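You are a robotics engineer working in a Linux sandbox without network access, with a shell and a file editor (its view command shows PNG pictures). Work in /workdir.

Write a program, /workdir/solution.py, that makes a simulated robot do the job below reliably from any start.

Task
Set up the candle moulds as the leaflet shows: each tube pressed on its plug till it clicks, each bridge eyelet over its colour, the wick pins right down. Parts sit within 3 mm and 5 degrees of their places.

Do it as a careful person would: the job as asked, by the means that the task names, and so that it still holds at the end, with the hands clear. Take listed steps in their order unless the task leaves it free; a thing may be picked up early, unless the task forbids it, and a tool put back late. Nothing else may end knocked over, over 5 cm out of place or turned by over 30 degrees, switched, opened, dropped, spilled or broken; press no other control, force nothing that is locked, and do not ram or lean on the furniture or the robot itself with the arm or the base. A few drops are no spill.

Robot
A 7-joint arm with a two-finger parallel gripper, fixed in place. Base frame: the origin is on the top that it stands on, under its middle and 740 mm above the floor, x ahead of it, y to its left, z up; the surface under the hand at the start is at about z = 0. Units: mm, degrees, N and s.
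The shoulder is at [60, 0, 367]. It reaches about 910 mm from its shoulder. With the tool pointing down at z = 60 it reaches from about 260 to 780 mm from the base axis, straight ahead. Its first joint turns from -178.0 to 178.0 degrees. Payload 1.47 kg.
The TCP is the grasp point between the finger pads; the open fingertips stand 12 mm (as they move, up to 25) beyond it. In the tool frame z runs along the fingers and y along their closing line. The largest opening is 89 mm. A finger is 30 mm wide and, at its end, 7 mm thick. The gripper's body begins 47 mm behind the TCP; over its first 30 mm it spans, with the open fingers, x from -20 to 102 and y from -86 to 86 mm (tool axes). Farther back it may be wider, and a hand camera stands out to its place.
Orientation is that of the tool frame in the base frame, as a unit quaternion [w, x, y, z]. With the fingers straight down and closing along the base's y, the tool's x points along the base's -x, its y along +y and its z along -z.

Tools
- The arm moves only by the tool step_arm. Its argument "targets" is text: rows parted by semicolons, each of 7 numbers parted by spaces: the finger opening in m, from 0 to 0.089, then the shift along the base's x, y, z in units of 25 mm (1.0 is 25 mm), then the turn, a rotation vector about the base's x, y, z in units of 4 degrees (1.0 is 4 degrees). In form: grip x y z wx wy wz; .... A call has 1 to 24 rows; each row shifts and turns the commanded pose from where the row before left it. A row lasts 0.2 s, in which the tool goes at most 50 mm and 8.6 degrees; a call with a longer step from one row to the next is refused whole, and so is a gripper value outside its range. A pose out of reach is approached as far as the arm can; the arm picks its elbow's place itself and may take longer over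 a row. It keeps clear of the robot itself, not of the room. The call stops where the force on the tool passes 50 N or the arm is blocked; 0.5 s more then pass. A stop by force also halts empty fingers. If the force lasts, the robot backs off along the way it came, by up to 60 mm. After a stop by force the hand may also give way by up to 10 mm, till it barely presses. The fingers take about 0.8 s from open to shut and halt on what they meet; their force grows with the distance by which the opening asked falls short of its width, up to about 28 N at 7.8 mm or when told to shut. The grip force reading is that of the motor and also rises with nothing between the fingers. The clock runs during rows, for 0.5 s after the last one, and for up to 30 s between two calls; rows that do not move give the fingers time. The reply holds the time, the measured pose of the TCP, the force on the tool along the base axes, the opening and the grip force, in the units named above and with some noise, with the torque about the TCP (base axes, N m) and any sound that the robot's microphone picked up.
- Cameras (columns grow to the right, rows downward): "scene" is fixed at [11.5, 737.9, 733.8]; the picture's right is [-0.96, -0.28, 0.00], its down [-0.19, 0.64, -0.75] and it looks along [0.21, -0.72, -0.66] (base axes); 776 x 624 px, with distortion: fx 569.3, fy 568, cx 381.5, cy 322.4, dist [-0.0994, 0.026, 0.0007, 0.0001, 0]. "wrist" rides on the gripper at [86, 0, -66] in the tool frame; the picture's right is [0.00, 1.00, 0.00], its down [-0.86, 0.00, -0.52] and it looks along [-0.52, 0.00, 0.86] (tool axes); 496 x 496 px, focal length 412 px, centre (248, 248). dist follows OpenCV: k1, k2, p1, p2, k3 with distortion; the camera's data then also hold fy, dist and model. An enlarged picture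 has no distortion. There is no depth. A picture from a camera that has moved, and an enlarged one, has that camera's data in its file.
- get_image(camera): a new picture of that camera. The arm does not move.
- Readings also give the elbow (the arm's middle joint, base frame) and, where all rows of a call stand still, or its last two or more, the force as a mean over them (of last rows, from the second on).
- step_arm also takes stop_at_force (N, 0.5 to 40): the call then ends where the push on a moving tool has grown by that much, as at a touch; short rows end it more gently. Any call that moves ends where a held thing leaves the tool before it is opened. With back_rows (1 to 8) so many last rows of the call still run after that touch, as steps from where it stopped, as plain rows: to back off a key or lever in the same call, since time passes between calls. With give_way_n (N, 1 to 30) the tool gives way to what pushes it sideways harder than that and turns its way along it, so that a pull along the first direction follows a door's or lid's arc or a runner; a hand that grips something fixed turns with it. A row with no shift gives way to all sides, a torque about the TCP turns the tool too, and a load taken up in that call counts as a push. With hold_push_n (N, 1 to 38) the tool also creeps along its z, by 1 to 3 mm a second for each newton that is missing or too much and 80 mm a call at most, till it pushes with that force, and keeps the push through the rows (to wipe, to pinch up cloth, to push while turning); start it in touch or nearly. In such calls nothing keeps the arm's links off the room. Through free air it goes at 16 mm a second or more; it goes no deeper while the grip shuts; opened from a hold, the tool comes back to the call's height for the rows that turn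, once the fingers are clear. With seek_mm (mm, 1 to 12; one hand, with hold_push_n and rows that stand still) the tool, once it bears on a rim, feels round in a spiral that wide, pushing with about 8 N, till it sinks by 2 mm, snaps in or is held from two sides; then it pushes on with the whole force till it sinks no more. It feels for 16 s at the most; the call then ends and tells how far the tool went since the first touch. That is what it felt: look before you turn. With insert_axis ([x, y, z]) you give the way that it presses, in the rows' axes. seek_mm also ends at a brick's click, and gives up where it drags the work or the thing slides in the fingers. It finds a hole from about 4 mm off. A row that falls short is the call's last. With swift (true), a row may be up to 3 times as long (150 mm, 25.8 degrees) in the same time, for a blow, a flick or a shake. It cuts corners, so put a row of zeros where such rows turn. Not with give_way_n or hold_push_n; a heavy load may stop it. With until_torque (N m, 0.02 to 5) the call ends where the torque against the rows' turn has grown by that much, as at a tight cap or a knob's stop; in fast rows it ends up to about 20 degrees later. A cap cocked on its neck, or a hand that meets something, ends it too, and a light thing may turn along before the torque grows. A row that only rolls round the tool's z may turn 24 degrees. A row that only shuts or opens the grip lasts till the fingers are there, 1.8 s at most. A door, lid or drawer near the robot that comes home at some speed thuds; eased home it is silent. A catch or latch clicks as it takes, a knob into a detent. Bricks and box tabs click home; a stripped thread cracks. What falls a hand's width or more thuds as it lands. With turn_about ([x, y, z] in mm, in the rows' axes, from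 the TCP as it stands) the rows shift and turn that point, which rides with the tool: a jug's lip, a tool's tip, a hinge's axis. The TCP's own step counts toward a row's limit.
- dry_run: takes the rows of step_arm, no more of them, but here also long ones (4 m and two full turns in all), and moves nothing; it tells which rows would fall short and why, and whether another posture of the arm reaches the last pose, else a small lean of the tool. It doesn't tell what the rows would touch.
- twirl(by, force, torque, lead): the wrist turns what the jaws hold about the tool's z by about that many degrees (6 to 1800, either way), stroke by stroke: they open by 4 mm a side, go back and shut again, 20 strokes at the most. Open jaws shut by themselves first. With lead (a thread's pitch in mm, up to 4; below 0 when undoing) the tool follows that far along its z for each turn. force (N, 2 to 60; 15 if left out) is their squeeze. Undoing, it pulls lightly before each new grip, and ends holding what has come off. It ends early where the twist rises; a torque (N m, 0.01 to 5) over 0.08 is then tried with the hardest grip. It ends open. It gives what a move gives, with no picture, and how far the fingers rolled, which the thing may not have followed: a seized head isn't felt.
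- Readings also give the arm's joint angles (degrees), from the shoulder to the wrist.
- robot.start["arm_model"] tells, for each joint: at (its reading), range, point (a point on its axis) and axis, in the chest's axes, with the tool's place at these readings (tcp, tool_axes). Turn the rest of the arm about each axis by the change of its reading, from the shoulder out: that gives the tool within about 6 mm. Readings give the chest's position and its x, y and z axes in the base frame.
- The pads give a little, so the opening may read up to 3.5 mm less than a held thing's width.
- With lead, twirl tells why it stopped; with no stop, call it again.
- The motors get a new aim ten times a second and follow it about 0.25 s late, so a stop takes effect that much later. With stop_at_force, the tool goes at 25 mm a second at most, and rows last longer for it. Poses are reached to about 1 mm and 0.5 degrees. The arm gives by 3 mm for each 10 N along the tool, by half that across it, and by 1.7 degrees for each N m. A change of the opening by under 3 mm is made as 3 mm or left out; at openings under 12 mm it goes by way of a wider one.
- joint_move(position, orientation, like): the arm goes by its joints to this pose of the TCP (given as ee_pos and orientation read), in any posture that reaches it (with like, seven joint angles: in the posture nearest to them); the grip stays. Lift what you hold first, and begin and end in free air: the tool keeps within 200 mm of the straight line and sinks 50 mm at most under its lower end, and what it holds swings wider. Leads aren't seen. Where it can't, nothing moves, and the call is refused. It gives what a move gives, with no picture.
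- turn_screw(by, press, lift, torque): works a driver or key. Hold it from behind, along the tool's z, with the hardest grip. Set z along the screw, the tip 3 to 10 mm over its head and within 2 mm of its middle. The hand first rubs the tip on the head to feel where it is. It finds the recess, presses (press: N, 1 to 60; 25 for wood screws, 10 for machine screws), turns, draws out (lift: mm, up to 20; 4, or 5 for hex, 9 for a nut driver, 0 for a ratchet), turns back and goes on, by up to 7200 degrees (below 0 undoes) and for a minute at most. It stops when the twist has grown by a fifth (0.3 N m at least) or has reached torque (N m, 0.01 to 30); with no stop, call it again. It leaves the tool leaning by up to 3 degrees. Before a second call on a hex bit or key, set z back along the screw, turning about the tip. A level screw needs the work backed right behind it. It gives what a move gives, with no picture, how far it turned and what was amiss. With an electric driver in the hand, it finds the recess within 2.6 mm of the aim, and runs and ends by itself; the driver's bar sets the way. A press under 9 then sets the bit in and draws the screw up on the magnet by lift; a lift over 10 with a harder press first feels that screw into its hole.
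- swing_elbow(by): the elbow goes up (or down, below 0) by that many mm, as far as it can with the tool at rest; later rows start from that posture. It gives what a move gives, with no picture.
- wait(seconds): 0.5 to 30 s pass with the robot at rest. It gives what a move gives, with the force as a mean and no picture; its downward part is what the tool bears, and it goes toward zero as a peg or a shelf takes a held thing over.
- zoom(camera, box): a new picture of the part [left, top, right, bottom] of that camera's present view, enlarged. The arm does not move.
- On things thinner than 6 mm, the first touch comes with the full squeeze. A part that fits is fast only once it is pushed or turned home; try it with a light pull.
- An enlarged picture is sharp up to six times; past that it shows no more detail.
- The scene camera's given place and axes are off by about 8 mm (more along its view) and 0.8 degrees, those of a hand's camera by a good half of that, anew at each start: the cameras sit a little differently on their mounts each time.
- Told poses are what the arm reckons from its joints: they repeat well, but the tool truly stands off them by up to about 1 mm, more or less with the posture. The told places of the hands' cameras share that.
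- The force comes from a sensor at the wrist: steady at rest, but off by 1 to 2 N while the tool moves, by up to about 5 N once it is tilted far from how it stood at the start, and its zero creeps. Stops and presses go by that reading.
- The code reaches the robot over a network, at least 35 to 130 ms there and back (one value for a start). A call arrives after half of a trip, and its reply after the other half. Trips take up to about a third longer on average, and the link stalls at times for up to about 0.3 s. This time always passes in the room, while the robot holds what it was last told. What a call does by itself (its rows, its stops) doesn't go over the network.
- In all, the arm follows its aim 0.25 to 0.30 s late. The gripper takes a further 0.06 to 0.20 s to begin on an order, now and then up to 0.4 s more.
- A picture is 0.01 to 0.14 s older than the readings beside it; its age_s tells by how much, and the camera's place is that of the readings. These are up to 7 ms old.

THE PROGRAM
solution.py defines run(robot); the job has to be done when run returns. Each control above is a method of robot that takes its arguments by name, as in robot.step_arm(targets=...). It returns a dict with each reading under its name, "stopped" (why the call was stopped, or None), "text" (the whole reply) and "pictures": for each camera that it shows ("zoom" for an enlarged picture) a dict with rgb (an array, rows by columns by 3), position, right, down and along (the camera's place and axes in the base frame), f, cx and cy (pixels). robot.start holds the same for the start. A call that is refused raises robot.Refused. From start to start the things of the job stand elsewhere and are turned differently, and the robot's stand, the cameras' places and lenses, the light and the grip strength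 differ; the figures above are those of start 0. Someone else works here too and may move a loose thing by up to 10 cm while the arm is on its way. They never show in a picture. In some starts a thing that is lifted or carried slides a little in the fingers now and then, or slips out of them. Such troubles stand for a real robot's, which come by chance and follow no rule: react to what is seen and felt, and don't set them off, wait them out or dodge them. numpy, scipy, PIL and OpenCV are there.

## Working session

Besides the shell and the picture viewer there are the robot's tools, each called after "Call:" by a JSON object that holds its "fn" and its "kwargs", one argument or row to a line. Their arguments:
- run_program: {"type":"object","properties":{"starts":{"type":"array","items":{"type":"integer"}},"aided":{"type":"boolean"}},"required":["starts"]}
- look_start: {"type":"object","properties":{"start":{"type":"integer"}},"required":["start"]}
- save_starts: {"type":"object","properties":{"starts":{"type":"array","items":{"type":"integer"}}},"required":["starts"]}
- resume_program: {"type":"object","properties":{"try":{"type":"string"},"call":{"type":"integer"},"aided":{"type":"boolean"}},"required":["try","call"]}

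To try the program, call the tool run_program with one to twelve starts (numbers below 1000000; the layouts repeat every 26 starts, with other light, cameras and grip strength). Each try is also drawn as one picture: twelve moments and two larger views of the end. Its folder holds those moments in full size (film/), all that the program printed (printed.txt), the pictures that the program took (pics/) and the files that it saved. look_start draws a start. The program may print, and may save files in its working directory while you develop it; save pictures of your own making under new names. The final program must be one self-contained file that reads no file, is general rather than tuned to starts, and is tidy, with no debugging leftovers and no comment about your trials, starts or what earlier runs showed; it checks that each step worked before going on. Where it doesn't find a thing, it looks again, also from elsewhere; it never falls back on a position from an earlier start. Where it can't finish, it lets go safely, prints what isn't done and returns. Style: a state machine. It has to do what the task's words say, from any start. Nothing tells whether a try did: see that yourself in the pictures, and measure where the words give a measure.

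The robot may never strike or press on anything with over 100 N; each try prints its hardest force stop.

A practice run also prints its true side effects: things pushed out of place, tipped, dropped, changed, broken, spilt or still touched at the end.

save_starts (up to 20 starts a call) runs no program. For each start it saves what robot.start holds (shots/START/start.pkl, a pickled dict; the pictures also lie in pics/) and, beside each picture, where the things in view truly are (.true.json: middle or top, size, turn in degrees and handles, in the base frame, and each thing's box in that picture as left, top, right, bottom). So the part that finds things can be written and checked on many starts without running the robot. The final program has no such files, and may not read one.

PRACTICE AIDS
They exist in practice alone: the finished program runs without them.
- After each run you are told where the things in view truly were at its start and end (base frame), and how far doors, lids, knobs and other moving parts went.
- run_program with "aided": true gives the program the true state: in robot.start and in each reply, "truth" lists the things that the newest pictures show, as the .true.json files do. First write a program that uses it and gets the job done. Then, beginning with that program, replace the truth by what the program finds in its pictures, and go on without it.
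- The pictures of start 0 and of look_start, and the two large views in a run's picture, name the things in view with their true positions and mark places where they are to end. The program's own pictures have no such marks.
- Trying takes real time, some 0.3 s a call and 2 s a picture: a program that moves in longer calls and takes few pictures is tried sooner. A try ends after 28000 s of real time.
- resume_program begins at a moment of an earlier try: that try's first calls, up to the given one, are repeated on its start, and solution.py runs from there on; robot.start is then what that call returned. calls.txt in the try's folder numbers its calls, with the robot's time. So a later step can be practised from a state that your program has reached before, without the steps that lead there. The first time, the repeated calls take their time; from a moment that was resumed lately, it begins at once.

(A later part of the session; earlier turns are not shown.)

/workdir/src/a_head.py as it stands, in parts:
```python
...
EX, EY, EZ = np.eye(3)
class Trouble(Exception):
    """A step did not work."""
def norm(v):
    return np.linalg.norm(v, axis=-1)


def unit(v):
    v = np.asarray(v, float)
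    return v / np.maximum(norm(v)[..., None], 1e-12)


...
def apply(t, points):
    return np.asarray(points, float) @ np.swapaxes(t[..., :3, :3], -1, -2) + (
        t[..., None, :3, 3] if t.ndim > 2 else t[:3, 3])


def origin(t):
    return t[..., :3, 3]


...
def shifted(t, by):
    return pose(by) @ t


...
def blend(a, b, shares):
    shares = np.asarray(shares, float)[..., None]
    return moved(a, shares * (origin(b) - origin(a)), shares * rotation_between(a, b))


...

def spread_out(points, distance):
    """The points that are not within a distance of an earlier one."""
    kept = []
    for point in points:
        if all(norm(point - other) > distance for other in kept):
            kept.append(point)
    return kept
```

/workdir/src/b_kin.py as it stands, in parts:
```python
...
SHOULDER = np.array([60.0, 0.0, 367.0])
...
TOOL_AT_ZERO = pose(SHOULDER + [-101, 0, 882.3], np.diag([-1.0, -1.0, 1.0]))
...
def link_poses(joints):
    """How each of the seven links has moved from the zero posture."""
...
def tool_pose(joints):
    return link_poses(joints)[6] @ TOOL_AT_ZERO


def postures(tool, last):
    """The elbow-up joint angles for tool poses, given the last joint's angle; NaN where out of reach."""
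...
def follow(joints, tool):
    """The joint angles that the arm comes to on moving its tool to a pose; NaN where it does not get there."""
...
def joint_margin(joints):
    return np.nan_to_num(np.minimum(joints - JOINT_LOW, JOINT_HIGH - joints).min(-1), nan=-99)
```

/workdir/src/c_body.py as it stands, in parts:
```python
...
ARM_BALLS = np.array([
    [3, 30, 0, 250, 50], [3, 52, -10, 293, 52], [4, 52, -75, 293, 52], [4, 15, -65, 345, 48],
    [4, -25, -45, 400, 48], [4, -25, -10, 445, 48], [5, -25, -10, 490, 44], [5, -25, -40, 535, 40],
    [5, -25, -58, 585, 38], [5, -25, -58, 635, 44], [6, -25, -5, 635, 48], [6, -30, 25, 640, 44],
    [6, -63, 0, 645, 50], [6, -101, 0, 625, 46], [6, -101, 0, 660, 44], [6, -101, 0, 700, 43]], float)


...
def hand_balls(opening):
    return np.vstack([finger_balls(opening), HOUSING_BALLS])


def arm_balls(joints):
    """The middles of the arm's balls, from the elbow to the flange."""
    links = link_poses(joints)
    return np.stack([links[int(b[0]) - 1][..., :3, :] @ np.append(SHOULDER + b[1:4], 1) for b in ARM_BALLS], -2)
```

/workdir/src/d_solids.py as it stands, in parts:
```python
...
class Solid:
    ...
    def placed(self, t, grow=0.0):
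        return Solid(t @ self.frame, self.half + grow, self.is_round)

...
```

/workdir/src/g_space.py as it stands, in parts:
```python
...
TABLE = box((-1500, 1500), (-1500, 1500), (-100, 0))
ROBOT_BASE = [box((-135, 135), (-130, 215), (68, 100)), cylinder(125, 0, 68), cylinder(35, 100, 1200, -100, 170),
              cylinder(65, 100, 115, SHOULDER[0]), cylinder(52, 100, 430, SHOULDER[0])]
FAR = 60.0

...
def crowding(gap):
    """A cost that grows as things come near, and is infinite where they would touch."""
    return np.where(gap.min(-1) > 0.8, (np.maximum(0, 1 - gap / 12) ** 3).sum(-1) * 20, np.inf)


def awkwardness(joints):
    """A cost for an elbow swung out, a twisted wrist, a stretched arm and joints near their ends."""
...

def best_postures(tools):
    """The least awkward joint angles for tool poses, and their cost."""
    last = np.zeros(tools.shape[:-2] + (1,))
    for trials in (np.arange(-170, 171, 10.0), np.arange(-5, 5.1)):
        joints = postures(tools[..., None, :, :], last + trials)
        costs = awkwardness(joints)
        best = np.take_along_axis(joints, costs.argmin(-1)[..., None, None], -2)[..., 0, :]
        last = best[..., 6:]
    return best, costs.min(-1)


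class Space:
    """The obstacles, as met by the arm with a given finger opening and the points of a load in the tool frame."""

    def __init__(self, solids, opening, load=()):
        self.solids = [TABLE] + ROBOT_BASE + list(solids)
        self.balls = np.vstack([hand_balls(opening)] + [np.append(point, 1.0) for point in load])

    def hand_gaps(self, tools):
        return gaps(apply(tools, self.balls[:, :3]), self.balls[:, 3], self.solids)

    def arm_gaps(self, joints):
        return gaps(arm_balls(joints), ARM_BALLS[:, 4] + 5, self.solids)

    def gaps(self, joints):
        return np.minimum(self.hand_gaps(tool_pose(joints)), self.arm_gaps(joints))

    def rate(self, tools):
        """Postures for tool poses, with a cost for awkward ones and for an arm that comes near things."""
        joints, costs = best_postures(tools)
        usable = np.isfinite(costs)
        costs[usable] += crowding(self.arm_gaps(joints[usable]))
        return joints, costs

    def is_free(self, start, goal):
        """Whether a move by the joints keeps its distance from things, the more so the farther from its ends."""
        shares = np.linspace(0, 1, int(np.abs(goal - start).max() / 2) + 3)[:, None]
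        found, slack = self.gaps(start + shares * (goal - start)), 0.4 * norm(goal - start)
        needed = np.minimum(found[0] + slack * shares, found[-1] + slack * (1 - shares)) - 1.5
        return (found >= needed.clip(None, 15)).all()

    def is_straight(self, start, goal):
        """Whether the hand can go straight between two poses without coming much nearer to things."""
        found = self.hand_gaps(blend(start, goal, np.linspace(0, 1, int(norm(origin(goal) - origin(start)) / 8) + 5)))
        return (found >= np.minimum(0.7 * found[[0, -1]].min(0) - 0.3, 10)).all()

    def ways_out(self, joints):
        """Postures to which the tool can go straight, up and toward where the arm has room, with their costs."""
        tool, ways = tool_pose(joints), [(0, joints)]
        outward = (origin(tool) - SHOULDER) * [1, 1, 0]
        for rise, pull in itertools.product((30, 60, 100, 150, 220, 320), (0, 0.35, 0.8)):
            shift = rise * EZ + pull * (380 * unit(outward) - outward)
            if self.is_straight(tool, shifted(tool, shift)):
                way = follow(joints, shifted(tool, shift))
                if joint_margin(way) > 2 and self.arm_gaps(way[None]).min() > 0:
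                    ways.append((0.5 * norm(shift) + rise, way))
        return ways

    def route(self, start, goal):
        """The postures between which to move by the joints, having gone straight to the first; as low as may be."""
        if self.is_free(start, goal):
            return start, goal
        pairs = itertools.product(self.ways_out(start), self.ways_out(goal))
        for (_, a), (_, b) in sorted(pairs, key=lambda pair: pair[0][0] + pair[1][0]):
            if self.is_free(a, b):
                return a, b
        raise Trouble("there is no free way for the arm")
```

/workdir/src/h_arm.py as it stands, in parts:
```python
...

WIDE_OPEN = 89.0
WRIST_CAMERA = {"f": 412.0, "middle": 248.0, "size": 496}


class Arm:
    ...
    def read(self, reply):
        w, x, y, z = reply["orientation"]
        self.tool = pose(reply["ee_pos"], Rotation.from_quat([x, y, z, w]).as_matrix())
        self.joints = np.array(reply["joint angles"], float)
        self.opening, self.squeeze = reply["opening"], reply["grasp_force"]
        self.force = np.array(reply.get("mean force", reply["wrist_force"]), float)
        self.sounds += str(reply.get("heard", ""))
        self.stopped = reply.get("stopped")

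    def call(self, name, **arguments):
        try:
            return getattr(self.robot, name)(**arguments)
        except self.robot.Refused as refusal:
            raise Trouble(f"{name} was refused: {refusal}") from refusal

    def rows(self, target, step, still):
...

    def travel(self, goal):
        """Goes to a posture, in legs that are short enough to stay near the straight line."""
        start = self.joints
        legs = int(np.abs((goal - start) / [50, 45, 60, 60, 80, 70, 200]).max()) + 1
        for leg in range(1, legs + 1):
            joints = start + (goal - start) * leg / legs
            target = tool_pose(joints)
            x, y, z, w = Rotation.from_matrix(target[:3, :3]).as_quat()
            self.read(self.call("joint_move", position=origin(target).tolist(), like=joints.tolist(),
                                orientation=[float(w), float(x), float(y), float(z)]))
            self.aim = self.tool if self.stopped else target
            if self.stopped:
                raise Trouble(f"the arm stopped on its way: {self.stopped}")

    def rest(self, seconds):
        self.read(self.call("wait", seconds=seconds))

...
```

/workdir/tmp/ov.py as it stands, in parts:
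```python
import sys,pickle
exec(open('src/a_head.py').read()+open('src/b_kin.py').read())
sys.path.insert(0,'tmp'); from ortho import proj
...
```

```bash
cd /workdir && python - <<'EOF'
import re
def sub(f,a,b):
    s=open(f).read(); assert s.count(a)==1,(f,a,s.count(a)); open(f,'w').write(s.replace(a,b))
sub('src/a_head.py','''"ij")]



def spread_out''','''"ij")]


def spread_out''')
sub('src/c_body.py','''    [4, -25, -45, 400, 48], [4, -25, -10, 445, 48], [5, -25, -10, 490, 44], [5, -25, -40, 535, 40],
    [5, -25, -58, 585, 38], [5, -25, -58, 635, 44], [6, -25, -5, 635, 48], [6, -30, 25, 640, 44],
    [6, -63, 0, 645, 50], [6, -101, 0, 625, 46], [6, -101, 0, 660, 44], [6, -101, 0, 700, 43]], float)
''','''    [4, -25, -45, 400, 48], [4, -25, -10, 445, 48], [5, -25, -10, 490, 44], [5, -25, -40, 535, 48],
    [5, -25, -58, 585, 32], [5, -25, -58, 635, 40], [6, -25, -5, 635, 48], [6, -30, 25, 640, 53],
    [6, -63, 0, 645, 50], [6, -101, 0, 625, 44], [6, -101, 0, 660, 44], [6, -101, 0, 700, 43]], float)
SHOULDER_BALL = np.array([0, 92, 11, 50.0])
''')
s=open('src/c_body.py').read()
s=s[:s.index('def arm_balls')]+'''def arm_balls(links):
    """The middles of the arm's balls, from the elbow to the flange."""
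    return np.stack([links[int(b[0]) - 1][..., :3, :] @ np.append(SHOULDER + b[1:4], 1) for b in ARM_BALLS], -2)
'''
open('src/c_body.py','w').write(s)
s=open('src/g_space.py').read()
s=s[:s.index('def best_postures')].replace('FAR = 60.0','BODY_MARGIN, FAR = 7.0, 60.0')+'''class Space:
    """The obstacles, as met by the arm with a given finger opening and the points of a load in the tool frame."""

    def __init__(self, solids, opening, load=()):
        self.solids = [TABLE] + [solid.placed(np.eye(4), BODY_MARGIN) for solid in ROBOT_BASE] + list(solids)
        self.balls = np.vstack([hand_balls(opening)] + [np.append(point, 1.0) for point in load])

    def hand_gaps(self, tools):
        return gaps(apply(tools, self.balls[:, :3]), self.balls[:, 3], self.solids)

    def arm_gaps(self, joints):
        """The arm's gaps; the one to the table also stands for that between the shoulder and the arm or hand."""
        links = link_poses(joints)
        middles, shoulder = arm_balls(links), links[0][..., None, :3, :] @ np.append(SHOULDER + SHOULDER_BALL[:3], 1)
        found = gaps(middles, ARM_BALLS[:, 4] + 2, self.solids)
        middles = np.concatenate([middles, apply(links[6] @ TOOL_AT_ZERO, self.balls[:, :3])], -2)
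        radii = np.append(ARM_BALLS[:, 4], self.balls[:, 3]) + SHOULDER_BALL[3] + BODY_MARGIN + 2
        found[..., 0] = np.minimum(found[..., 0], (norm(middles - shoulder) - radii).min(-1))
        return found

    def gaps(self, joints):
        return np.minimum(self.hand_gaps(tool_pose(joints)), self.arm_gaps(joints))

    def rate(self, *stops):
        """Postures from which the tool can go through rows of poses, and a cost for awkward and crowded ones."""
        trials = np.stack([postures(tools[:, None], np.arange(-168, 169, 8.0)) for tools in stops])
        costs = awkwardness(trials).mean(0) + np.nan_to_num(np.abs(trials - trials[0]).max((0, -1)) / 30) ** 2
        rows, rated = np.arange(len(costs)), np.zeros(costs.shape, bool)
        for breadth in (0, 1, 3, 8):
            fresh = ~rated & np.isfinite(costs) & (costs <= costs.min(1, keepdims=True) + breadth)
            fresh &= ~rated[rows, costs.argmin(1), None]
            costs[fresh] += crowding(self.arm_gaps(trials[:, fresh])).max(0)
            rated |= fresh
        costs[~rated] = np.inf
        return trials[0, rows, costs.argmin(1)], costs.min(1)

    def is_free(self, start, goal):
        """Whether a move by the joints keeps its distance from things, the more so the farther from its ends."""
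        shares = np.linspace(0, 1, int(np.abs(goal - start).max() / 2) + 3)[:, None]
        found, slack = self.gaps(start + shares * (goal - start)), 0.4 * norm(goal - start)
        needed = np.minimum(found[0] + slack * shares, found[-1] + slack * (1 - shares)) - 1.5
        return (found >= needed.clip(None, 15)).all()

    def is_straight(self, start, goal):
        """Whether the hand can go straight between two poses without coming much nearer to things."""
        found = self.hand_gaps(blend(start, goal, np.linspace(0, 1, int(norm(origin(goal) - origin(start)) / 8) + 5)))
        ends = found[[0, -1]].min(0)
        return found[-1].min() > min(found[0].min(), 1) - 0.3 and (found >= ends - 0.3 * np.abs(ends) - 0.3).all(
            where=found < 10)

    def ways_out(self, joints):
        """Postures to which the tool can go straight, up and toward where the arm has room, with their costs."""
        tool, ways = tool_pose(joints), [(0, joints)]
        outward = (origin(tool) - SHOULDER) * [1, 1, 0]
        for rise, pull in itertools.product((30, 60, 100, 150, 220, 320), (0, 0.35, 0.8)):
            shift = rise * EZ + pull * (380 * unit(outward) - outward)
            if self.is_straight(tool, shifted(tool, shift)):
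                way = follow(joints, shifted(tool, shift))
                if joint_margin(way) > 2 and self.arm_gaps(np.array([way, (way + joints) / 2])).min() > 0:
                    ways.append((0.5 * norm(shift) + rise, way))
        return ways

    def route(self, start, goal):
        """The postures to pass by the joints, having gone straight to the first; as low as may be."""
        if self.is_free(start, goal):
            return [start, goal]
        pairs = sorted(itertools.product(self.ways_out(start), self.ways_out(goal)), key=lambda p: p[0][0] + p[1][0])
        for (_, a), (_, b) in pairs:
            if self.is_free(a, b):
                return [a, b]
        random = np.random.default_rng(0)
        for scatter in np.linspace(0.3, 2, 600):
            (_, a), (_, b) = pairs[random.integers(len(pairs))]
            between = (a + b) / 2 + scatter * random.normal(size=7) * [20, 20, 20, 25, 35, 35, 35]
            if (np.isfinite(awkwardness(between)) and self.gaps(between[None]).min() > 20
                    and self.is_free(a, between) and self.is_free(between, b)):
                return [a, between, b]
        raise Trouble("there is no free way for the arm")
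'''
open('src/g_space.py','w').write(s)
s=open('src/h_arm.py').read()
a=s.index('    def travel'); b=s.index('    def rest(')
s=s[:a]+'''    def travel(self, goal, halvings=3):
        """Goes to a posture in legs that stay near the straight line, and halves those that are refused."""
        start = self.joints
        legs = int(np.abs((goal - start) / LONGEST_LEG).max()) + 1
        for joints in np.linspace(start, goal, legs + 1)[1:]:
            target = tool_pose(joints)
            x, y, z, w = Rotation.from_matrix(target[:3, :3]).as_quat().tolist()
            try:
                reply = self.call("joint_move", position=origin(target).tolist(), orientation=[w, x, y, z],
                                  like=joints.tolist())
            except Trouble:
                if halvings == 0:
                    raise
                self.travel((self.joints + joints) / 2, halvings - 1)
                self.travel(joints, halvings - 1)
                continue
            self.read(reply)
            self.aim = self.tool if self.stopped else target
            if self.stopped:
                raise Trouble(f"the arm stopped on its way: {self.stopped}")

'''+s[b:]
s=s.replace('WIDE_OPEN = 89.0\n','WIDE_OPEN = 89.0\nLONGEST_LEG = np.array([50, 45, 60, 60, 80, 70, 170])\n')
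s=s.replace('''        self.sounds += str(reply.get("heard", ""))
''','').replace('''            return getattr(self.robot, name)(**arguments)
        except self.robot.Refused as refusal:
            raise Trouble(f"{name} was refused: {refusal}") from refusal
''','''            reply = getattr(self.robot, name)(**arguments)
        except self.robot.Refused as refusal:
            raise Trouble(f"{name} was refused: {refusal}") from refusal
        self.sounds += str(reply.get("heard", ""))
        return reply
''')
open('src/h_arm.py','w').write(s)
EOF
grep -n "best_postures\|\.rate(" src/*.py
```

```text
src/k_world.py:70:    joints, costs = space.rate(tools)
src/l_plan.py:28:                costs[live] += space.rate(offset(tools[live], rise, back))[1] / 2
src/l_plan.py:38:        return self.rate(tools, [(shut, 0, 0)] + [(wide, 0, back) for back in (0, 20, 45, BACK_OFF)])
src/l_plan.py:43:        return self.rate(tools, [(shut, 0, 0)] + [(wide, 0, back) for back in (0, 25, 55)]
src/l_plan.py:74:        costs = self.rate(tools, [(space, rise, 0) for rise in (-2, 15, 40)]) + np.abs(tilts) / 2
src/l_plan.py:90:            return 30 * squeeze ** 2 + norm(np.array(way)).sum() / 30 + best_postures(tools[-1:])[1].clip(0, 20)[0] / 4
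src/m_job.py:54:            joints, cost = space.rate(tool[None])
```

```bash
cd /workdir && ls -la . src dev tmp | head -120 && wc -l src/*.py
```

```text
.:
total 132
drwxr-xr-x  9 agent agent  4096 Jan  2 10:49 .
drwxr-xr-x 22 root  root   4096 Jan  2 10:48 ..
drwxr-xr-x  2 agent agent  4096 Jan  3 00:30 dev
drwxr-xr-x  2 agent agent  4096 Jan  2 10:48 pics
drwxr-xr-x 58 agent agent  4096 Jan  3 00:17 runs
drwxr-xr-x 28 agent agent  4096 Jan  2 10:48 shots
-rw-r--r--  1 agent agent 90617 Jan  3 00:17 solution.py
drwxr-xr-x  2 agent agent  4096 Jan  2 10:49 src
drwxr-xr-x  3 agent agent  4096 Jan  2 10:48 start0
drwxr-xr-x  2 agent agent  4096 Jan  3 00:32 tmp

dev:
total 52
drwxr-xr-x 2 agent agent 4096 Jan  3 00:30 .
drwxr-xr-x 9 agent agent 4096 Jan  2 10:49 ..
-rw-r--r-- 1 agent agent 3934 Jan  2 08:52 ba.py
-rw-r--r-- 1 agent agent  266 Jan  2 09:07 build.py
-rw-r--r-- 1 agent agent 2545 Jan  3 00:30 ck.py
-rw-r--r-- 1 agent agent 1556 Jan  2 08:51 dv.py
-rw-r--r-- 1 agent agent  522 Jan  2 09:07 rec.py
-rw-r--r-- 1 agent agent 1956 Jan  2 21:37 rp.py
-rw-r--r-- 1 agent agent 1064 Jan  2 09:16 sv.py
-rw-r--r-- 1 agent agent  712 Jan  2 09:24 sv2.py
-rw-r--r-- 1 agent agent 1651 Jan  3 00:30 tr.py
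-rw-r--r-- 1 agent agent 3118 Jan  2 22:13 wrap.py
-rw-r--r-- 1 agent agent 3860 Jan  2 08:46 xlib.py

src:
total 116
drwxr-xr-x 2 agent agent  4096 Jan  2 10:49 .
drwxr-xr-x 9 agent agent  4096 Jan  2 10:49 ..
-rw-r--r-- 1 agent agent  3401 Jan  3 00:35 a_head.py
-rw-r--r-- 1 agent agent  3872 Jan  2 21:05 b_kin.py
-rw-r--r-- 1 agent agent  2187 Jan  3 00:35 c_body.py
-rw-r--r-- 1 agent agent  5504 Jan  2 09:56 d_solids.py
-rw-r--r-- 1 agent agent  3612 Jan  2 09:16 e_shapes.py
-rw-r--r-- 1 agent agent 11994 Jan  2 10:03 f_vision.py
-rw-r--r-- 1 agent agent  6535 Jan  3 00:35 g_space.py
-rw-r--r-- 1 agent agent  6046 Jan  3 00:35 h_arm.py
-rw-r--r-- 1 agent agent  6503 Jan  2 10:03 i_find.py
-rw-r--r-- 1 agent agent 12962 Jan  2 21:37 j_parts.py
-rw-r--r-- 1 agent agent  4024 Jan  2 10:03 k_world.py
-rw-r--r-- 1 agent agent  5336 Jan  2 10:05 l_plan.py
-rw-r--r-- 1 agent agent 17761 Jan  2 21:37 m_job.py

tmp:
total 19960
drwxr-xr-x 2 agent agent    4096 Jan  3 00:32 .
drwxr-xr-x 9 agent agent    4096 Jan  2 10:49 ..
-rw-r--r-- 1 agent agent     256 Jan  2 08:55 M4.npy
-rw-r--r-- 1 agent agent 1617063 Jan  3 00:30 a.png
-rw-r--r-- 1 agent agent 1315987 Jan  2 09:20 a0.png
-rw-r--r-- 1 agent agent  753267 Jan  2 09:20 a9.png
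-rw-r--r-- 1 agent agent 2009304 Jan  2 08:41 b.png
-rw-r--r-- 1 agent agent     278 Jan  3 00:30 c1.py
-rw-r--r-- 1 agent agent     384 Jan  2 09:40 cal0.npy
-rw-r--r-- 1 agent agent     384 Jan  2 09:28 cal10.npy
-rw-r--r-- 1 agent agent     384 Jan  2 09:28 cal12.npy
-rw-r--r-- 1 agent agent     384 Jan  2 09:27 cal13.npy
-rw-r--r-- 1 agent agent     384 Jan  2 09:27 cal14.npy
-rw-r--r-- 1 agent agent     384 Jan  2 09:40 cal16.npy
-rw-r--r-- 1 agent agent     384 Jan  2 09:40 cal2.npy
-rw-r--r-- 1 agent agent     384 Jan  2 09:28 cal21.npy
-rw-r--r-- 1 agent agent     384 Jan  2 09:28 cal23.npy
-rw-r--r-- 1 agent agent     384 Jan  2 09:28 cal25.npy
-rw-r--r-- 1 agent agent     384 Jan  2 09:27 cal3.npy
-rw-r--r-- 1 agent agent     384 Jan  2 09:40 cal5.npy
-rw-r--r-- 1 agent agent    1018 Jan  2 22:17 creep.py
-rw-r--r-- 1 agent agent     737 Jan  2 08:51 g1.py
-rw-r--r-- 1 agent agent     454 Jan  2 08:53 g2.py
-rw-r--r-- 1 agent agent    1568 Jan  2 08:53 g3.py
-rw-r--r-- 1 agent agent    1531 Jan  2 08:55 g4.py
-rw-r--r-- 1 agent agent   21205 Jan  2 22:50 jm_022_start13.pkl
-rw-r--r-- 1 agent agent   19890 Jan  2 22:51 jm_022_start14.pkl
-rw-r--r-- 1 agent agent   22075 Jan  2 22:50 jm_022_start25.pkl
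-rw-r--r-- 1 agent agent     539 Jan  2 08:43 kin0.py
-rw-r--r-- 1 agent agent     565 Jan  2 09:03 lay.py
-rw-r--r-- 1 agent agent    1523 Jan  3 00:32 lay2.py
-rw-r--r-- 1 agent agent   58478 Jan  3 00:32 layouts.pkl
-rw-r--r-- 1 agent agent     575 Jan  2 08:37 mont.py
-rw-r--r-- 1 agent agent     542 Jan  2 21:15 o1
-rw-r--r-- 1 agent agent     599 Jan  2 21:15 o2
-rw-r--r-- 1 agent agent    1128 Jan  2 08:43 ortho.py
-rw-r--r-- 1 agent agent     951 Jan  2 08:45 ov.py
-rw-r--r-- 1 agent agent     808 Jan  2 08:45 ov2.py
-rw-r--r-- 1 agent agent    3252 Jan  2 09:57 parts0.pkl
-rw-r--r-- 1 agent agent    3068 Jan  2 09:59 parts10.pkl
-rw-r--r-- 1 agent agent    3252 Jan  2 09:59 parts12.pkl
-rw-r--r-- 1 agent agent    3068 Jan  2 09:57 parts13.pkl
-rw-r--r-- 1 agent agent    2696 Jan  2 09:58 parts14.pkl
-rw-r--r-- 1 agent agent    3252 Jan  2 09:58 parts16.pkl
-rw-r--r-- 1 agent agent    3068 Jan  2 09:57 parts2.pkl
-rw-r--r-- 1 agent agent    3036 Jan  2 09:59 parts21.pkl
-rw-r--r-- 1 agent agent    2881 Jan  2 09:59 parts23.pkl
-rw-r--r-- 1 agent agent    3252 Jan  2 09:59 parts25.pkl
-rw-r--r-- 1 agent agent    3036 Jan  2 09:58 parts3.pkl
-rw-r--r-- 1 agent agent    2696 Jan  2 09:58 parts5.pkl
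-rw-r--r-- 1 agent agent     280 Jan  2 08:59 pp.py
-rw-r--r-- 1 agent agent    2450 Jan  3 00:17 probe.py
-rw-r--r-- 1 agent agent    1132 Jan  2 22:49 r1.py
-rw-r--r-- 1 agent agent     712 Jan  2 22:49 r2.py
-rw-r--r-- 1 agent agent    1517 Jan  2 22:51 r3.py
-rw-r--r-- 1 agent agent    1364 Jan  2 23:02 r4.py
-rw-r--r-- 1 agent agent    1378 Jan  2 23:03 r5.py
-rw-r--r-- 1 agent agent    1366 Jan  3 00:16 r6.py
-rw-r--r-- 1 agent agent     522 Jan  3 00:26 r7.py
-rw-r--r-- 1 agent agent    1403 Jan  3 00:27 r8.py
-rw-r--r-- 1 agent agent    1201 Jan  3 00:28 r9.py
-rw-r--r-- 1 agent agent     631 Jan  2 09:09 ref.py
-rw-r--r-- 1 agent agent   34496 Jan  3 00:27 selfQ.npy
-rw-r--r-- 1 agent agent     340 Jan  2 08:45 sph.py
-rw-r--r-- 1 agent agent     179 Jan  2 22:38 stop.py
-rw-r--r-- 1 agent agent    3011 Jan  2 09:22 survey.py
-rw-r--r-- 1 agent agent 3270543 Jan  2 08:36 t0.png
-rw-r--r-- 1 agent agent     601 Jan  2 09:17 t1.py
-rw-r--r-- 1 agent agent     865 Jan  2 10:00 t10.py
-rw-r--r-- 1 agent agent    2637 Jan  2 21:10 t11.py
  132 src/a_head.py
   79 src/b_kin.py
   44 src/c_body.py
  116 src/d_solids.py
   69 src/e_shapes.py
  242 src/f_vision.py
  116 src/g_space.py
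  131 src/h_arm.py
  137 src/i_find.py
  257 src/j_parts.py
   84 src/k_world.py
   99 src/l_plan.py
  374 src/m_job.py
 1880 total
```

```bash
cd /workdir && cat src/a_head.py src/b_kin.py src/c_body.py src/d_solids.py src/e_shapes.py
```

```text
"""Sets up the candle moulds: plugs, tubes, bridge and wick pins, in the leaflet's order.

Units are mm, degrees and N, in the robot's base frame unless a name says otherwise.
"""
import collections
import copy
import itertools

import cv2
import numpy as np
from scipy import fft, ndimage
from scipy.spatial.transform import Rotation

# ---------------------------------------------------------------- geometry

EX, EY, EZ = np.eye(3)


class Trouble(Exception):
    """A step did not work."""


def norm(v):
    return np.linalg.norm(v, axis=-1)


def unit(v):
    v = np.asarray(v, float)
    return v / np.maximum(norm(v)[..., None], 1e-12)


def dot(a, b):
    return (a * b).sum(-1)


def wrap(angle):
    return (angle + 180.0) % 360.0 - 180.0


def angle_between(a, b):
    return np.degrees(np.arccos(np.clip(dot(unit(a), unit(b)), -1, 1)))


def bearing(v):
    return np.degrees(np.arctan2(v[..., 1], v[..., 0]))


def heading(angle):
    a = np.radians(angle)
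    return np.stack([np.cos(a), np.sin(a), np.zeros_like(a)], -1)


def pose(position=(0, 0, 0), axes=None):
    """A 4x4 pose, or an array of them."""
    position = np.asarray(position, float)
    axes = np.eye(3) if axes is None else np.asarray(axes, float)
    out = np.zeros(np.broadcast_shapes(position.shape[:-1], axes.shape[:-2]) + (4, 4))
    out[..., :3, :3], out[..., :3, 3], out[..., 3, 3] = axes, position, 1
    return out


def spin(vector):
    """The pose that turns about the origin by a rotation vector."""
    vector = np.asarray(vector, float)
    axes = Rotation.from_rotvec(vector.reshape(-1, 3), degrees=True).as_matrix()
    return pose(axes=axes.reshape(vector.shape[:-1] + (3, 3)))


def turn(axis, angle):
    return spin(np.asarray(angle, float)[..., None] * axis)


def inverse(t):
    axes = np.swapaxes(t[..., :3, :3], -1, -2)
    return pose(-(axes @ t[..., :3, 3:])[..., 0], axes)


def apply(t, points):
    return np.asarray(points, float) @ np.swapaxes(t[..., :3, :3], -1, -2) + (
        t[..., None, :3, 3] if t.ndim > 2 else t[:3, 3])


def origin(t):
    return t[..., :3, 3]


def z_axis(t):
    return t[..., :3, 2]


def shifted(t, by):
    return pose(by) @ t


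def rotation_between(a, b):
    """The rotation vector that turns the axes of pose a into those of pose b."""
    return Rotation.from_matrix(b[:3, :3] @ a[:3, :3].T).as_rotvec(degrees=True)


def moved(t, shift, rotation):
    """Pose t, turned about its own origin and shifted."""
    return pose(origin(t) + shift, spin(rotation)[..., :3, :3] @ t[:3, :3])


def blend(a, b, shares):
    shares = np.asarray(shares, float)[..., None]
    return moved(a, shares * (origin(b) - origin(a)), shares * rotation_between(a, b))


def along(position, axis):
    """A pose with this z axis, and its x axis level."""
    z = unit(axis)
    x = np.cross(EZ, z)
    x = unit(x) if norm(x) > 1e-6 else EX
    return pose(position, np.stack([x, np.cross(z, x), z], -1))


def flat(x, y, z, yaw):
    return pose(np.stack(np.broadcast_arrays(x, y, z), -1)) @ turn(EZ, yaw)


def grid(*values):
    return [v.ravel().astype(float) for v in np.meshgrid(*values, indexing="ij")]


def spread_out(points, distance):
    """The points that are not within a distance of an earlier one."""
    kept = []
    for point in points:
        if all(norm(point - other) > distance for other in kept):
            kept.append(point)
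    return kept

# ---------------------------------------------------------------- the arm's kinematics

SHOULDER = np.array([60.0, 0.0, 367.0])
JOINT_POINTS = SHOULDER + np.array([[0, 0, 0], [0, 0, 0], [0, 0, 293], [52.5, 0, 293], [-25, 0, 635.5],
                                    [-25, 0, 635.5], [-101, 0, 732.5]])
JOINT_AXES = np.array([EZ, EY, EZ, EY, EZ, EY, EZ])
TOOL_AT_ZERO = pose(SHOULDER + [-101, 0, 882.3], np.diag([-1.0, -1.0, 1.0]))
JOINT_LOW = np.array([-175, -116, -175, -3, -175, -95, -175.0])
JOINT_HIGH = np.array([175, 118, 175, 181, 175, 178, 175.0])


def link_poses(joints):
    """How each of the seven links has moved from the zero posture."""
    joints = np.asarray(joints, float)
    t, out = np.eye(4), []
    for i, (point, axis) in enumerate(zip(JOINT_POINTS, JOINT_AXES)):
        t = t @ pose(point) @ turn(axis, joints[..., i]) @ pose(-point)
        out.append(t)
    return out


def tool_pose(joints):
    return link_poses(joints)[6] @ TOOL_AT_ZERO


def postures(tool, last):
    """The elbow-up joint angles for tool poses, given the last joint's angle; NaN where out of reach."""
    last = np.asarray(last, float)
    c, s = np.cos(np.radians(last))[..., None], np.sin(np.radians(last))[..., None]
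    z6 = z_axis(tool) + 0 * c
    x6 = -c * tool[..., :3, 0] + s * tool[..., :3, 1]
    y6 = np.cross(z6, x6)
    span = origin(tool) - 246.8 * z6 + 76 * x6 - SHOULDER
    length = norm(span)
    upper, lower = np.array([52.5, 293.0]), np.array([-77.5, 342.5])
    with np.errstate(invalid="ignore", divide="ignore"):
        bend = np.arccos((length ** 2 - upper @ upper - lower @ lower) / (2 * norm(upper) * norm(lower)))
        q4 = bend + np.arctan2(*upper) - np.arctan2(*lower)
        span_x = upper[0] * np.cos(q4) - upper[1] * np.sin(q4) + lower[0]
        span_z = upper[0] * np.sin(q4) + upper[1] * np.cos(q4) + lower[1]
        a, b = dot(span, x6), dot(span, z6)
        swing = np.arccos(span_z / np.hypot(a, b))
        both = []
        for phase in (np.arctan2(a, b) + swing, np.arctan2(a, b) - swing):
            z4 = np.sin(phase)[..., None] * x6 + np.cos(phase)[..., None] * z6
            x4 = (span - span_z[..., None] * z4) / span_x[..., None]
            y4 = np.cross(z4, x4)
            z3 = np.cos(q4)[..., None] * z4 - np.sin(q4)[..., None] * x4
            side = np.cross(EZ, z3)
            side = unit(side * np.where(dot(side, y4) < 0, -1, 1)[..., None])
            ahead = np.cross(side, EZ)
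            q1 = np.arctan2(ahead[..., 1], ahead[..., 0])
            q2 = np.arctan2(dot(z3, ahead), z3[..., 2])
            q3 = np.arctan2(dot(np.cross(side, y4), z3), dot(side, y4))
            q5 = np.arctan2(-dot(y6, x4), dot(y6, y4))
            joints = np.degrees(np.stack([q1, q2, q3, q4, q5, -phase, np.radians(last) + 0 * q1], -1))
            joints[..., 5] = wrap(joints[..., 5])
            both.append((joints, y4[..., 0] * -span[..., 1] + y4[..., 1] * span[..., 0]))
    return np.where((both[0][1] > both[1][1])[..., None], both[0][0], both[1][0])


def follow(joints, tool):
    """The joint angles that the arm comes to on moving its tool to a pose; NaN where it does not get there."""
    for _ in range(40):
        poses = np.concatenate([tool_pose(joints + np.vstack([np.zeros(7), 0.01 * np.eye(7)])), [tool]])
        turns = Rotation.from_matrix(poses[1:, :3, :3] @ poses[0, :3, :3].T).as_rotvec(degrees=True)
        changes = np.hstack([origin(poses[1:]) - origin(poses[0]), 4 * turns])
        if norm(changes[7]) < 0.3:
            return joints
        slopes = changes[:7] / 0.01
        step = slopes @ np.linalg.solve(slopes.T @ slopes + 0.1 * np.eye(6), changes[7])
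        joints = joints + step * min(1, 8 / np.abs(step).max())
    return joints * np.nan


def joint_margin(joints):
    return np.nan_to_num(np.minimum(joints - JOINT_LOW, JOINT_HIGH - joints).min(-1), nan=-99)


# ---------------------------------------------------------------- the robot's shape, as balls

# Link number, middle (from the shoulder, in the zero posture) and radius.
ARM_BALLS = np.array([
    [3, 30, 0, 250, 50], [3, 52, -10, 293, 52], [4, 52, -75, 293, 52], [4, 15, -65, 345, 48],
    [4, -25, -45, 400, 48], [4, -25, -10, 445, 48], [5, -25, -10, 490, 44], [5, -25, -40, 535, 48],
    [5, -25, -58, 585, 32], [5, -25, -58, 635, 40], [6, -25, -5, 635, 48], [6, -30, 25, 640, 53],
    [6, -63, 0, 645, 50], [6, -101, 0, 625, 44], [6, -101, 0, 660, 44], [6, -101, 0, 700, 43]], float)
SHOULDER_BALL = np.array([0, 92, 11, 50.0])


def finger_reach(opening):
    """How far the fingertips stand beyond the TCP: the linkage swings them forward as it shuts."""
    return 12.3 + np.sqrt(55 ** 2 - (opening / 2 - 9) ** 2) - 42.04


def finger_balls(opening):
    face, tip = opening / 2, finger_reach(opening)
    swing = np.array([face - 9, tip + 29.74]) / 55
    elbow = np.array([35, -90.7]) + 45 * swing + 22 * np.array([swing[1], -swing[0]])
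    balls = [(x, face + 3.5, tip - back, 3.5) for x in (-12.5, -6, 0, 6, 12.5) for back in (3.2, 9)]
    balls += [(x, face + 6, tip - back, 6) for x in (-10.5, 0, 10.5) for back in (16, 25, 34)]
    balls += [(x, face + 12, tip - 45, 9) for x in (-9, 9)]
    balls += [(0, face + 20, tip - 52, 12), (0, face + 26, tip - 62, 12), (0, *elbow, 12)]
    balls = np.array(balls)
    return np.vstack([balls, balls * [1, -1, 1, 1]])


HOUSING_BALLS = np.array(
    [(x, y, -58, 12) for x in (-9, 9) for y in (-38, -19, 0, 19, 38)]
    + [(0, y, z, r) for y in (-26, 0, 26) for z, r in ((-80, 27), (-105, 31))]
    + [(0, y, -132, 38) for y in (-12, 12)] + [(0, 0, -160, 40), (0, 48, -163, 14), (0, -48, -163, 14)]
    + [(-42, y, z, 15) for y in (-9, 9) for z in (-90, -115)]
    + [(92, 0, -78, 26), (68, 0, -100, 13), (48, 0, -114, 13)], float)


def hand_balls(opening):
    return np.vstack([finger_balls(opening), HOUSING_BALLS])


def arm_balls(links):
    """The middles of the arm's balls, from the elbow to the flange."""
    return np.stack([links[int(b[0]) - 1][..., :3, :] @ np.append(SHOULDER + b[1:4], 1) for b in ARM_BALLS], -2)

# ---------------------------------------------------------------- solids and the parts' shapes


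class Solid:
    """A box, or a cylinder round its z axis."""

    def __init__(self, frame, half, is_round):
        self.frame, self.half, self.is_round = frame, np.array(half, float), is_round
        self.back = inverse(frame)

    def placed(self, t, grow=0.0):
        return Solid(t @ self.frame, self.half + grow, self.is_round)

    def distance(self, points):
        p = np.abs(points @ self.back[:3, :3].T + self.back[:3, 3])
        x, y, z = (p[..., i] - self.half[i] for i in range(3))
        if self.is_round:
            x = y = np.hypot(p[..., 0], p[..., 1]) - self.half[0]
            outside = np.hypot(np.maximum(x, 0), np.maximum(z, 0))
        else:
            outside = np.sqrt(np.maximum(x, 0) ** 2 + np.maximum(y, 0) ** 2 + np.maximum(z, 0) ** 2)
        return outside + np.minimum(np.maximum(np.maximum(x, y), z), 0)

    def outline(self):
        """Points on its side faces, about a centimetre apart."""
        x, y, z = (np.linspace(-half, half, int(half / 5) + 2) for half in self.half)
        if self.is_round:
            angles, z = grid(np.linspace(0, 360, 4 * int(self.half[0] / 5 + 1), endpoint=False), z)
            return apply(self.frame, self.half[0] * heading(angles) + z[:, None] * EZ)
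        return apply(self.frame, np.column_stack(grid(x, y[[0, -1]], z)))

    def within(self, eye, aim, cone):
        """Whether it may reach into the cone of a half angle round a line of sight."""
        way, size = origin(self.frame) - eye, norm(self.half)
        return norm(way) <= size or angle_between(way, aim) < cone + np.degrees(np.arcsin(size / norm(way)))

    def crossing(self, start, end):
        """At what share of the way from start to end a line enters; inf where it misses."""
        a = start @ self.back[:3, :3].T + self.back[:3, 3]
        d = (end - start) @ self.back[:3, :3].T + 1e-9
        near, far = (-self.half - a) / d, (self.half - a) / d
        enter, leave = np.minimum(near, far).max(-1), np.maximum(near, far).min(-1)
        if self.is_round:
            dd, ad = dot(d[..., :2], d[..., :2]), dot(a[..., :2], d[..., :2])
            square = ad ** 2 - dd * (dot(a[..., :2], a[..., :2]) - self.half[0] ** 2)
            root = np.sqrt(np.maximum(square, 0))
            enter, leave = np.maximum(enter, (-ad - root) / dd), np.minimum(leave, (-ad + root) / dd)
        return np.where((enter < leave) & (leave > 0) & (enter < 1), enter, np.inf)


def box(x, y, z):
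    spans = np.array([x, y, z], float)
    return Solid(pose(spans.mean(1)), np.abs(spans[:, 1] - spans[:, 0]) / 2, False)


def cylinder(radius, low, high, x=0.0, y=0.0):
    return Solid(pose((x, y, (low + high) / 2)), (radius, radius, (high - low) / 2), True)


def hidden(solids, eye, points):
    out = np.zeros(np.broadcast_shapes(np.shape(eye), points.shape)[:-1], bool)
    if np.ndim(eye) == 1 and out.size:
        rays = unit(points - eye).reshape(-1, 3)
        aim = rays.mean(0)
        cone = angle_between(rays, aim).max()
        solids = [solid for solid in solids if solid.within(eye, aim, cone)]
    for solid in solids:
        out |= np.isfinite(solid.crossing(eye, points))
    return out


def box_edges(solid):
    edges = []
    for corner in itertools.product((-1, 1), repeat=3):
        for i in range(3):
            if corner[i] < 0:
                edges.append(apply(solid.frame, solid.half * [corner, np.where(np.arange(3) == i, 1, corner)]))
    return edges


class Shape:
    """What a thing fills, and the edges by which it is seen.

    rings are circles (x, z, radius) round the z direction, barrels are cylinders (x, radius, low, high)
    seen by their outline, and lines are straight edges.
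    """

    def __init__(self, solids, rings=(), barrels=(), lines=(), spacing=2.5):
        self.solids, self.rings, self.barrels, self.lines, self.spacing = solids, rings, barrels, lines, spacing
        self.cores = [solid.placed(np.eye(4), -0.15) for solid in solids]

    def curves(self, eye):
        """Points and tangents of each edge, for an eye given in the shape's own frame."""
        for x, z, radius in self.rings:
            spokes = heading(np.linspace(0, 360, max(20, int(6.3 * radius / self.spacing)), endpoint=False))
            yield [x, 0, z] + radius * spokes, np.cross(EZ, spokes)
        lines = list(self.lines)
        for x, radius, low, high in self.barrels:
            to_eye = eye[:2] - [x, 0]
            if norm(to_eye) > 1.3 * radius:
                for side in (-1, 1):
                    spoke = radius * heading(bearing(to_eye) + side * np.degrees(np.arccos(radius / norm(to_eye))))
                    lines.append((spoke + [x, 0, low], spoke + [x, 0, high]))
        for a, b in np.array(lines, float):
            count = int(np.clip(norm(b - a) / self.spacing, 2, 60))
            yield a + (np.arange(count)[:, None] + 0.5) / count * (b - a), np.tile(unit(b - a), (count, 1))

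    def edges(self, eye):
        """The points and tangents of the edges that the shape itself does not hide, and their curves' numbers."""
        points, tangents = zip(*self.curves(eye))
        numbers = np.repeat(np.arange(len(points)), [len(p) for p in points])
        points, tangents = np.vstack(points), np.vstack(tangents)
        shown = ~hidden(self.cores, eye, points) & (norm(np.cross(tangents, unit(points - eye))) > 0.3)
        return points[shown], tangents[shown], numbers[shown]


COLOURS = ("red", "yellow", "teal")
TUBE_RADIUS = dict(zip(COLOURS, (16.0, 20.0, 24.0)))
SEAT_X = dict(zip(COLOURS, (-70.0, -6.0, 66.0)))
STAND_TOP, SEAT_FLOOR, POST_X, POST_SHOULDER, POST_TOP = 25.0, 20.0, 118.0, 108.0, 124.0
FLANGE_TOP, PLUG_HEIGHT, TUBE_LENGTH, BAND = 14.0, 22.0, 70.0, (52.0, 62.0)
BRIDGE_THICKNESS, PIN_NECK, PIN_LENGTH = 10.0, 92.0, 110.0
BOARD_TOP, REST_TOP, HOLDER_TOP, HOLDERS = 8.0, 16.0, 53.0, ((-60.0, 35.0), (0.0, 35.0), (60.0, 35.0))


def plug_shape(radius):
    flange, spigot = radius + 1.5, radius - 2.7
    return Shape([cylinder(flange, 0, FLANGE_TOP), cylinder(spigot, FLANGE_TOP, 20), cylinder(spigot - 1.3, 20, 22)],
                 rings=[(0, 0, flange), (0, FLANGE_TOP, flange), (0, FLANGE_TOP, spigot), (0, 20, spigot),
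                        (0, PLUG_HEIGHT, spigot - 1.3)],
                 barrels=[(0, flange, 0, FLANGE_TOP), (0, spigot, FLANGE_TOP, 20)], spacing=2.0)


def tube_shape(radius):
    return Shape([cylinder(radius, 0, TUBE_LENGTH)],
                 rings=[(0, z, r) for z in (0, TUBE_LENGTH) for r in (radius, radius - 1.6)]
                 + [(0, z, radius + 0.3) for z in BAND],
                 barrels=[(0, radius, 0, TUBE_LENGTH)], spacing=2.0)


def stand_shape():
    base = box((-132, 132), (-42, 42), (0, STAND_TOP))
    posts = [(x, r, low, high) for x in (-POST_X, POST_X)
             for r, low, high in ((7.0, STAND_TOP, POST_SHOULDER), (4.0, POST_SHOULDER, POST_TOP - 1))]
    rings = [(SEAT_X[c], STAND_TOP, TUBE_RADIUS[c] + 3.3) for c in COLOURS]
    rings += [(x, z, r) for x in (-POST_X, POST_X) for z, r in ((POST_SHOULDER, 7.0), (POST_TOP, 3.0))]
    return Shape([base] + [cylinder(r, low, high, x) for x, r, low, high in posts], rings, posts,
                 [edge for edge in box_edges(base) if edge[:, 2].min() > 0])


def bridge_shape():
    bar = box((-130, 130), (-10, 10), (0, BRIDGE_THICKNESS))
    rings = [(SEAT_X[c], BRIDGE_THICKNESS, r) for c in COLOURS for r in (7.5, 4.3)]
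    rings += [(x, z, 4.7) for x in (-POST_X, POST_X) for z in (0, BRIDGE_THICKNESS)]
    return Shape([bar], rings, lines=box_edges(bar))


def pin_shape():
    return Shape([cylinder(1.5, 0, PIN_NECK), cylinder(7.5, 94.5, 107.5), cylinder(5, 107.5, PIN_LENGTH)],
                 rings=[(0, 94.5, 7.5), (0, 107.5, 7.5), (0, PIN_LENGTH, 5)],
                 barrels=[(0, 1.5, 2, PIN_NECK), (0, 7.5, 94.5, 107.5)], spacing=1.5)


def board_shape(length, width, holders=(), rests=()):
    """A felt board with a wooden rim."""
    slab = box((-length / 2, length / 2), (-width / 2, width / 2), (0, BOARD_TOP))
    felt = Solid(slab.frame, slab.half - [5, 5, 0], False)
    return Shape([slab] + [cylinder(8, 0, HOLDER_TOP, x, y) for x, y in holders] + list(rests),
                 lines=[edge for edge in box_edges(felt) if edge[:, 2].min() > 0], spacing=4)


def leaflet_shape():
    """A card that leans back (toward +y) from its lower edge on the x axis, on two props and a flat foot."""
    lean = turn(EX, 60)
    card = box((-210, 210), (0, 303), (-3, 0))
    return Shape([card.placed(lean), box((-210, 210), (10, 193), (0, 2)), box((-175, 175), (70, 175), (0, 110))],
                 lines=[apply(lean, edge) for edge in box_edges(card) if edge[:, 2].min() > -1], spacing=6)


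PLUG = {c: plug_shape(TUBE_RADIUS[c]) for c in COLOURS}
TUBE = {c: tube_shape(TUBE_RADIUS[c]) for c in COLOURS}
STAND, BRIDGE, PIN, LEAFLET = stand_shape(), bridge_shape(), pin_shape(), leaflet_shape()
TUBE_BOARD = board_shape(180, 230)
PIN_BOARD = board_shape(270, 140, HOLDERS, [box((x - 7, x + 7), (-55, -15), (0, REST_TOP)) for x in (-38, 38)])
```

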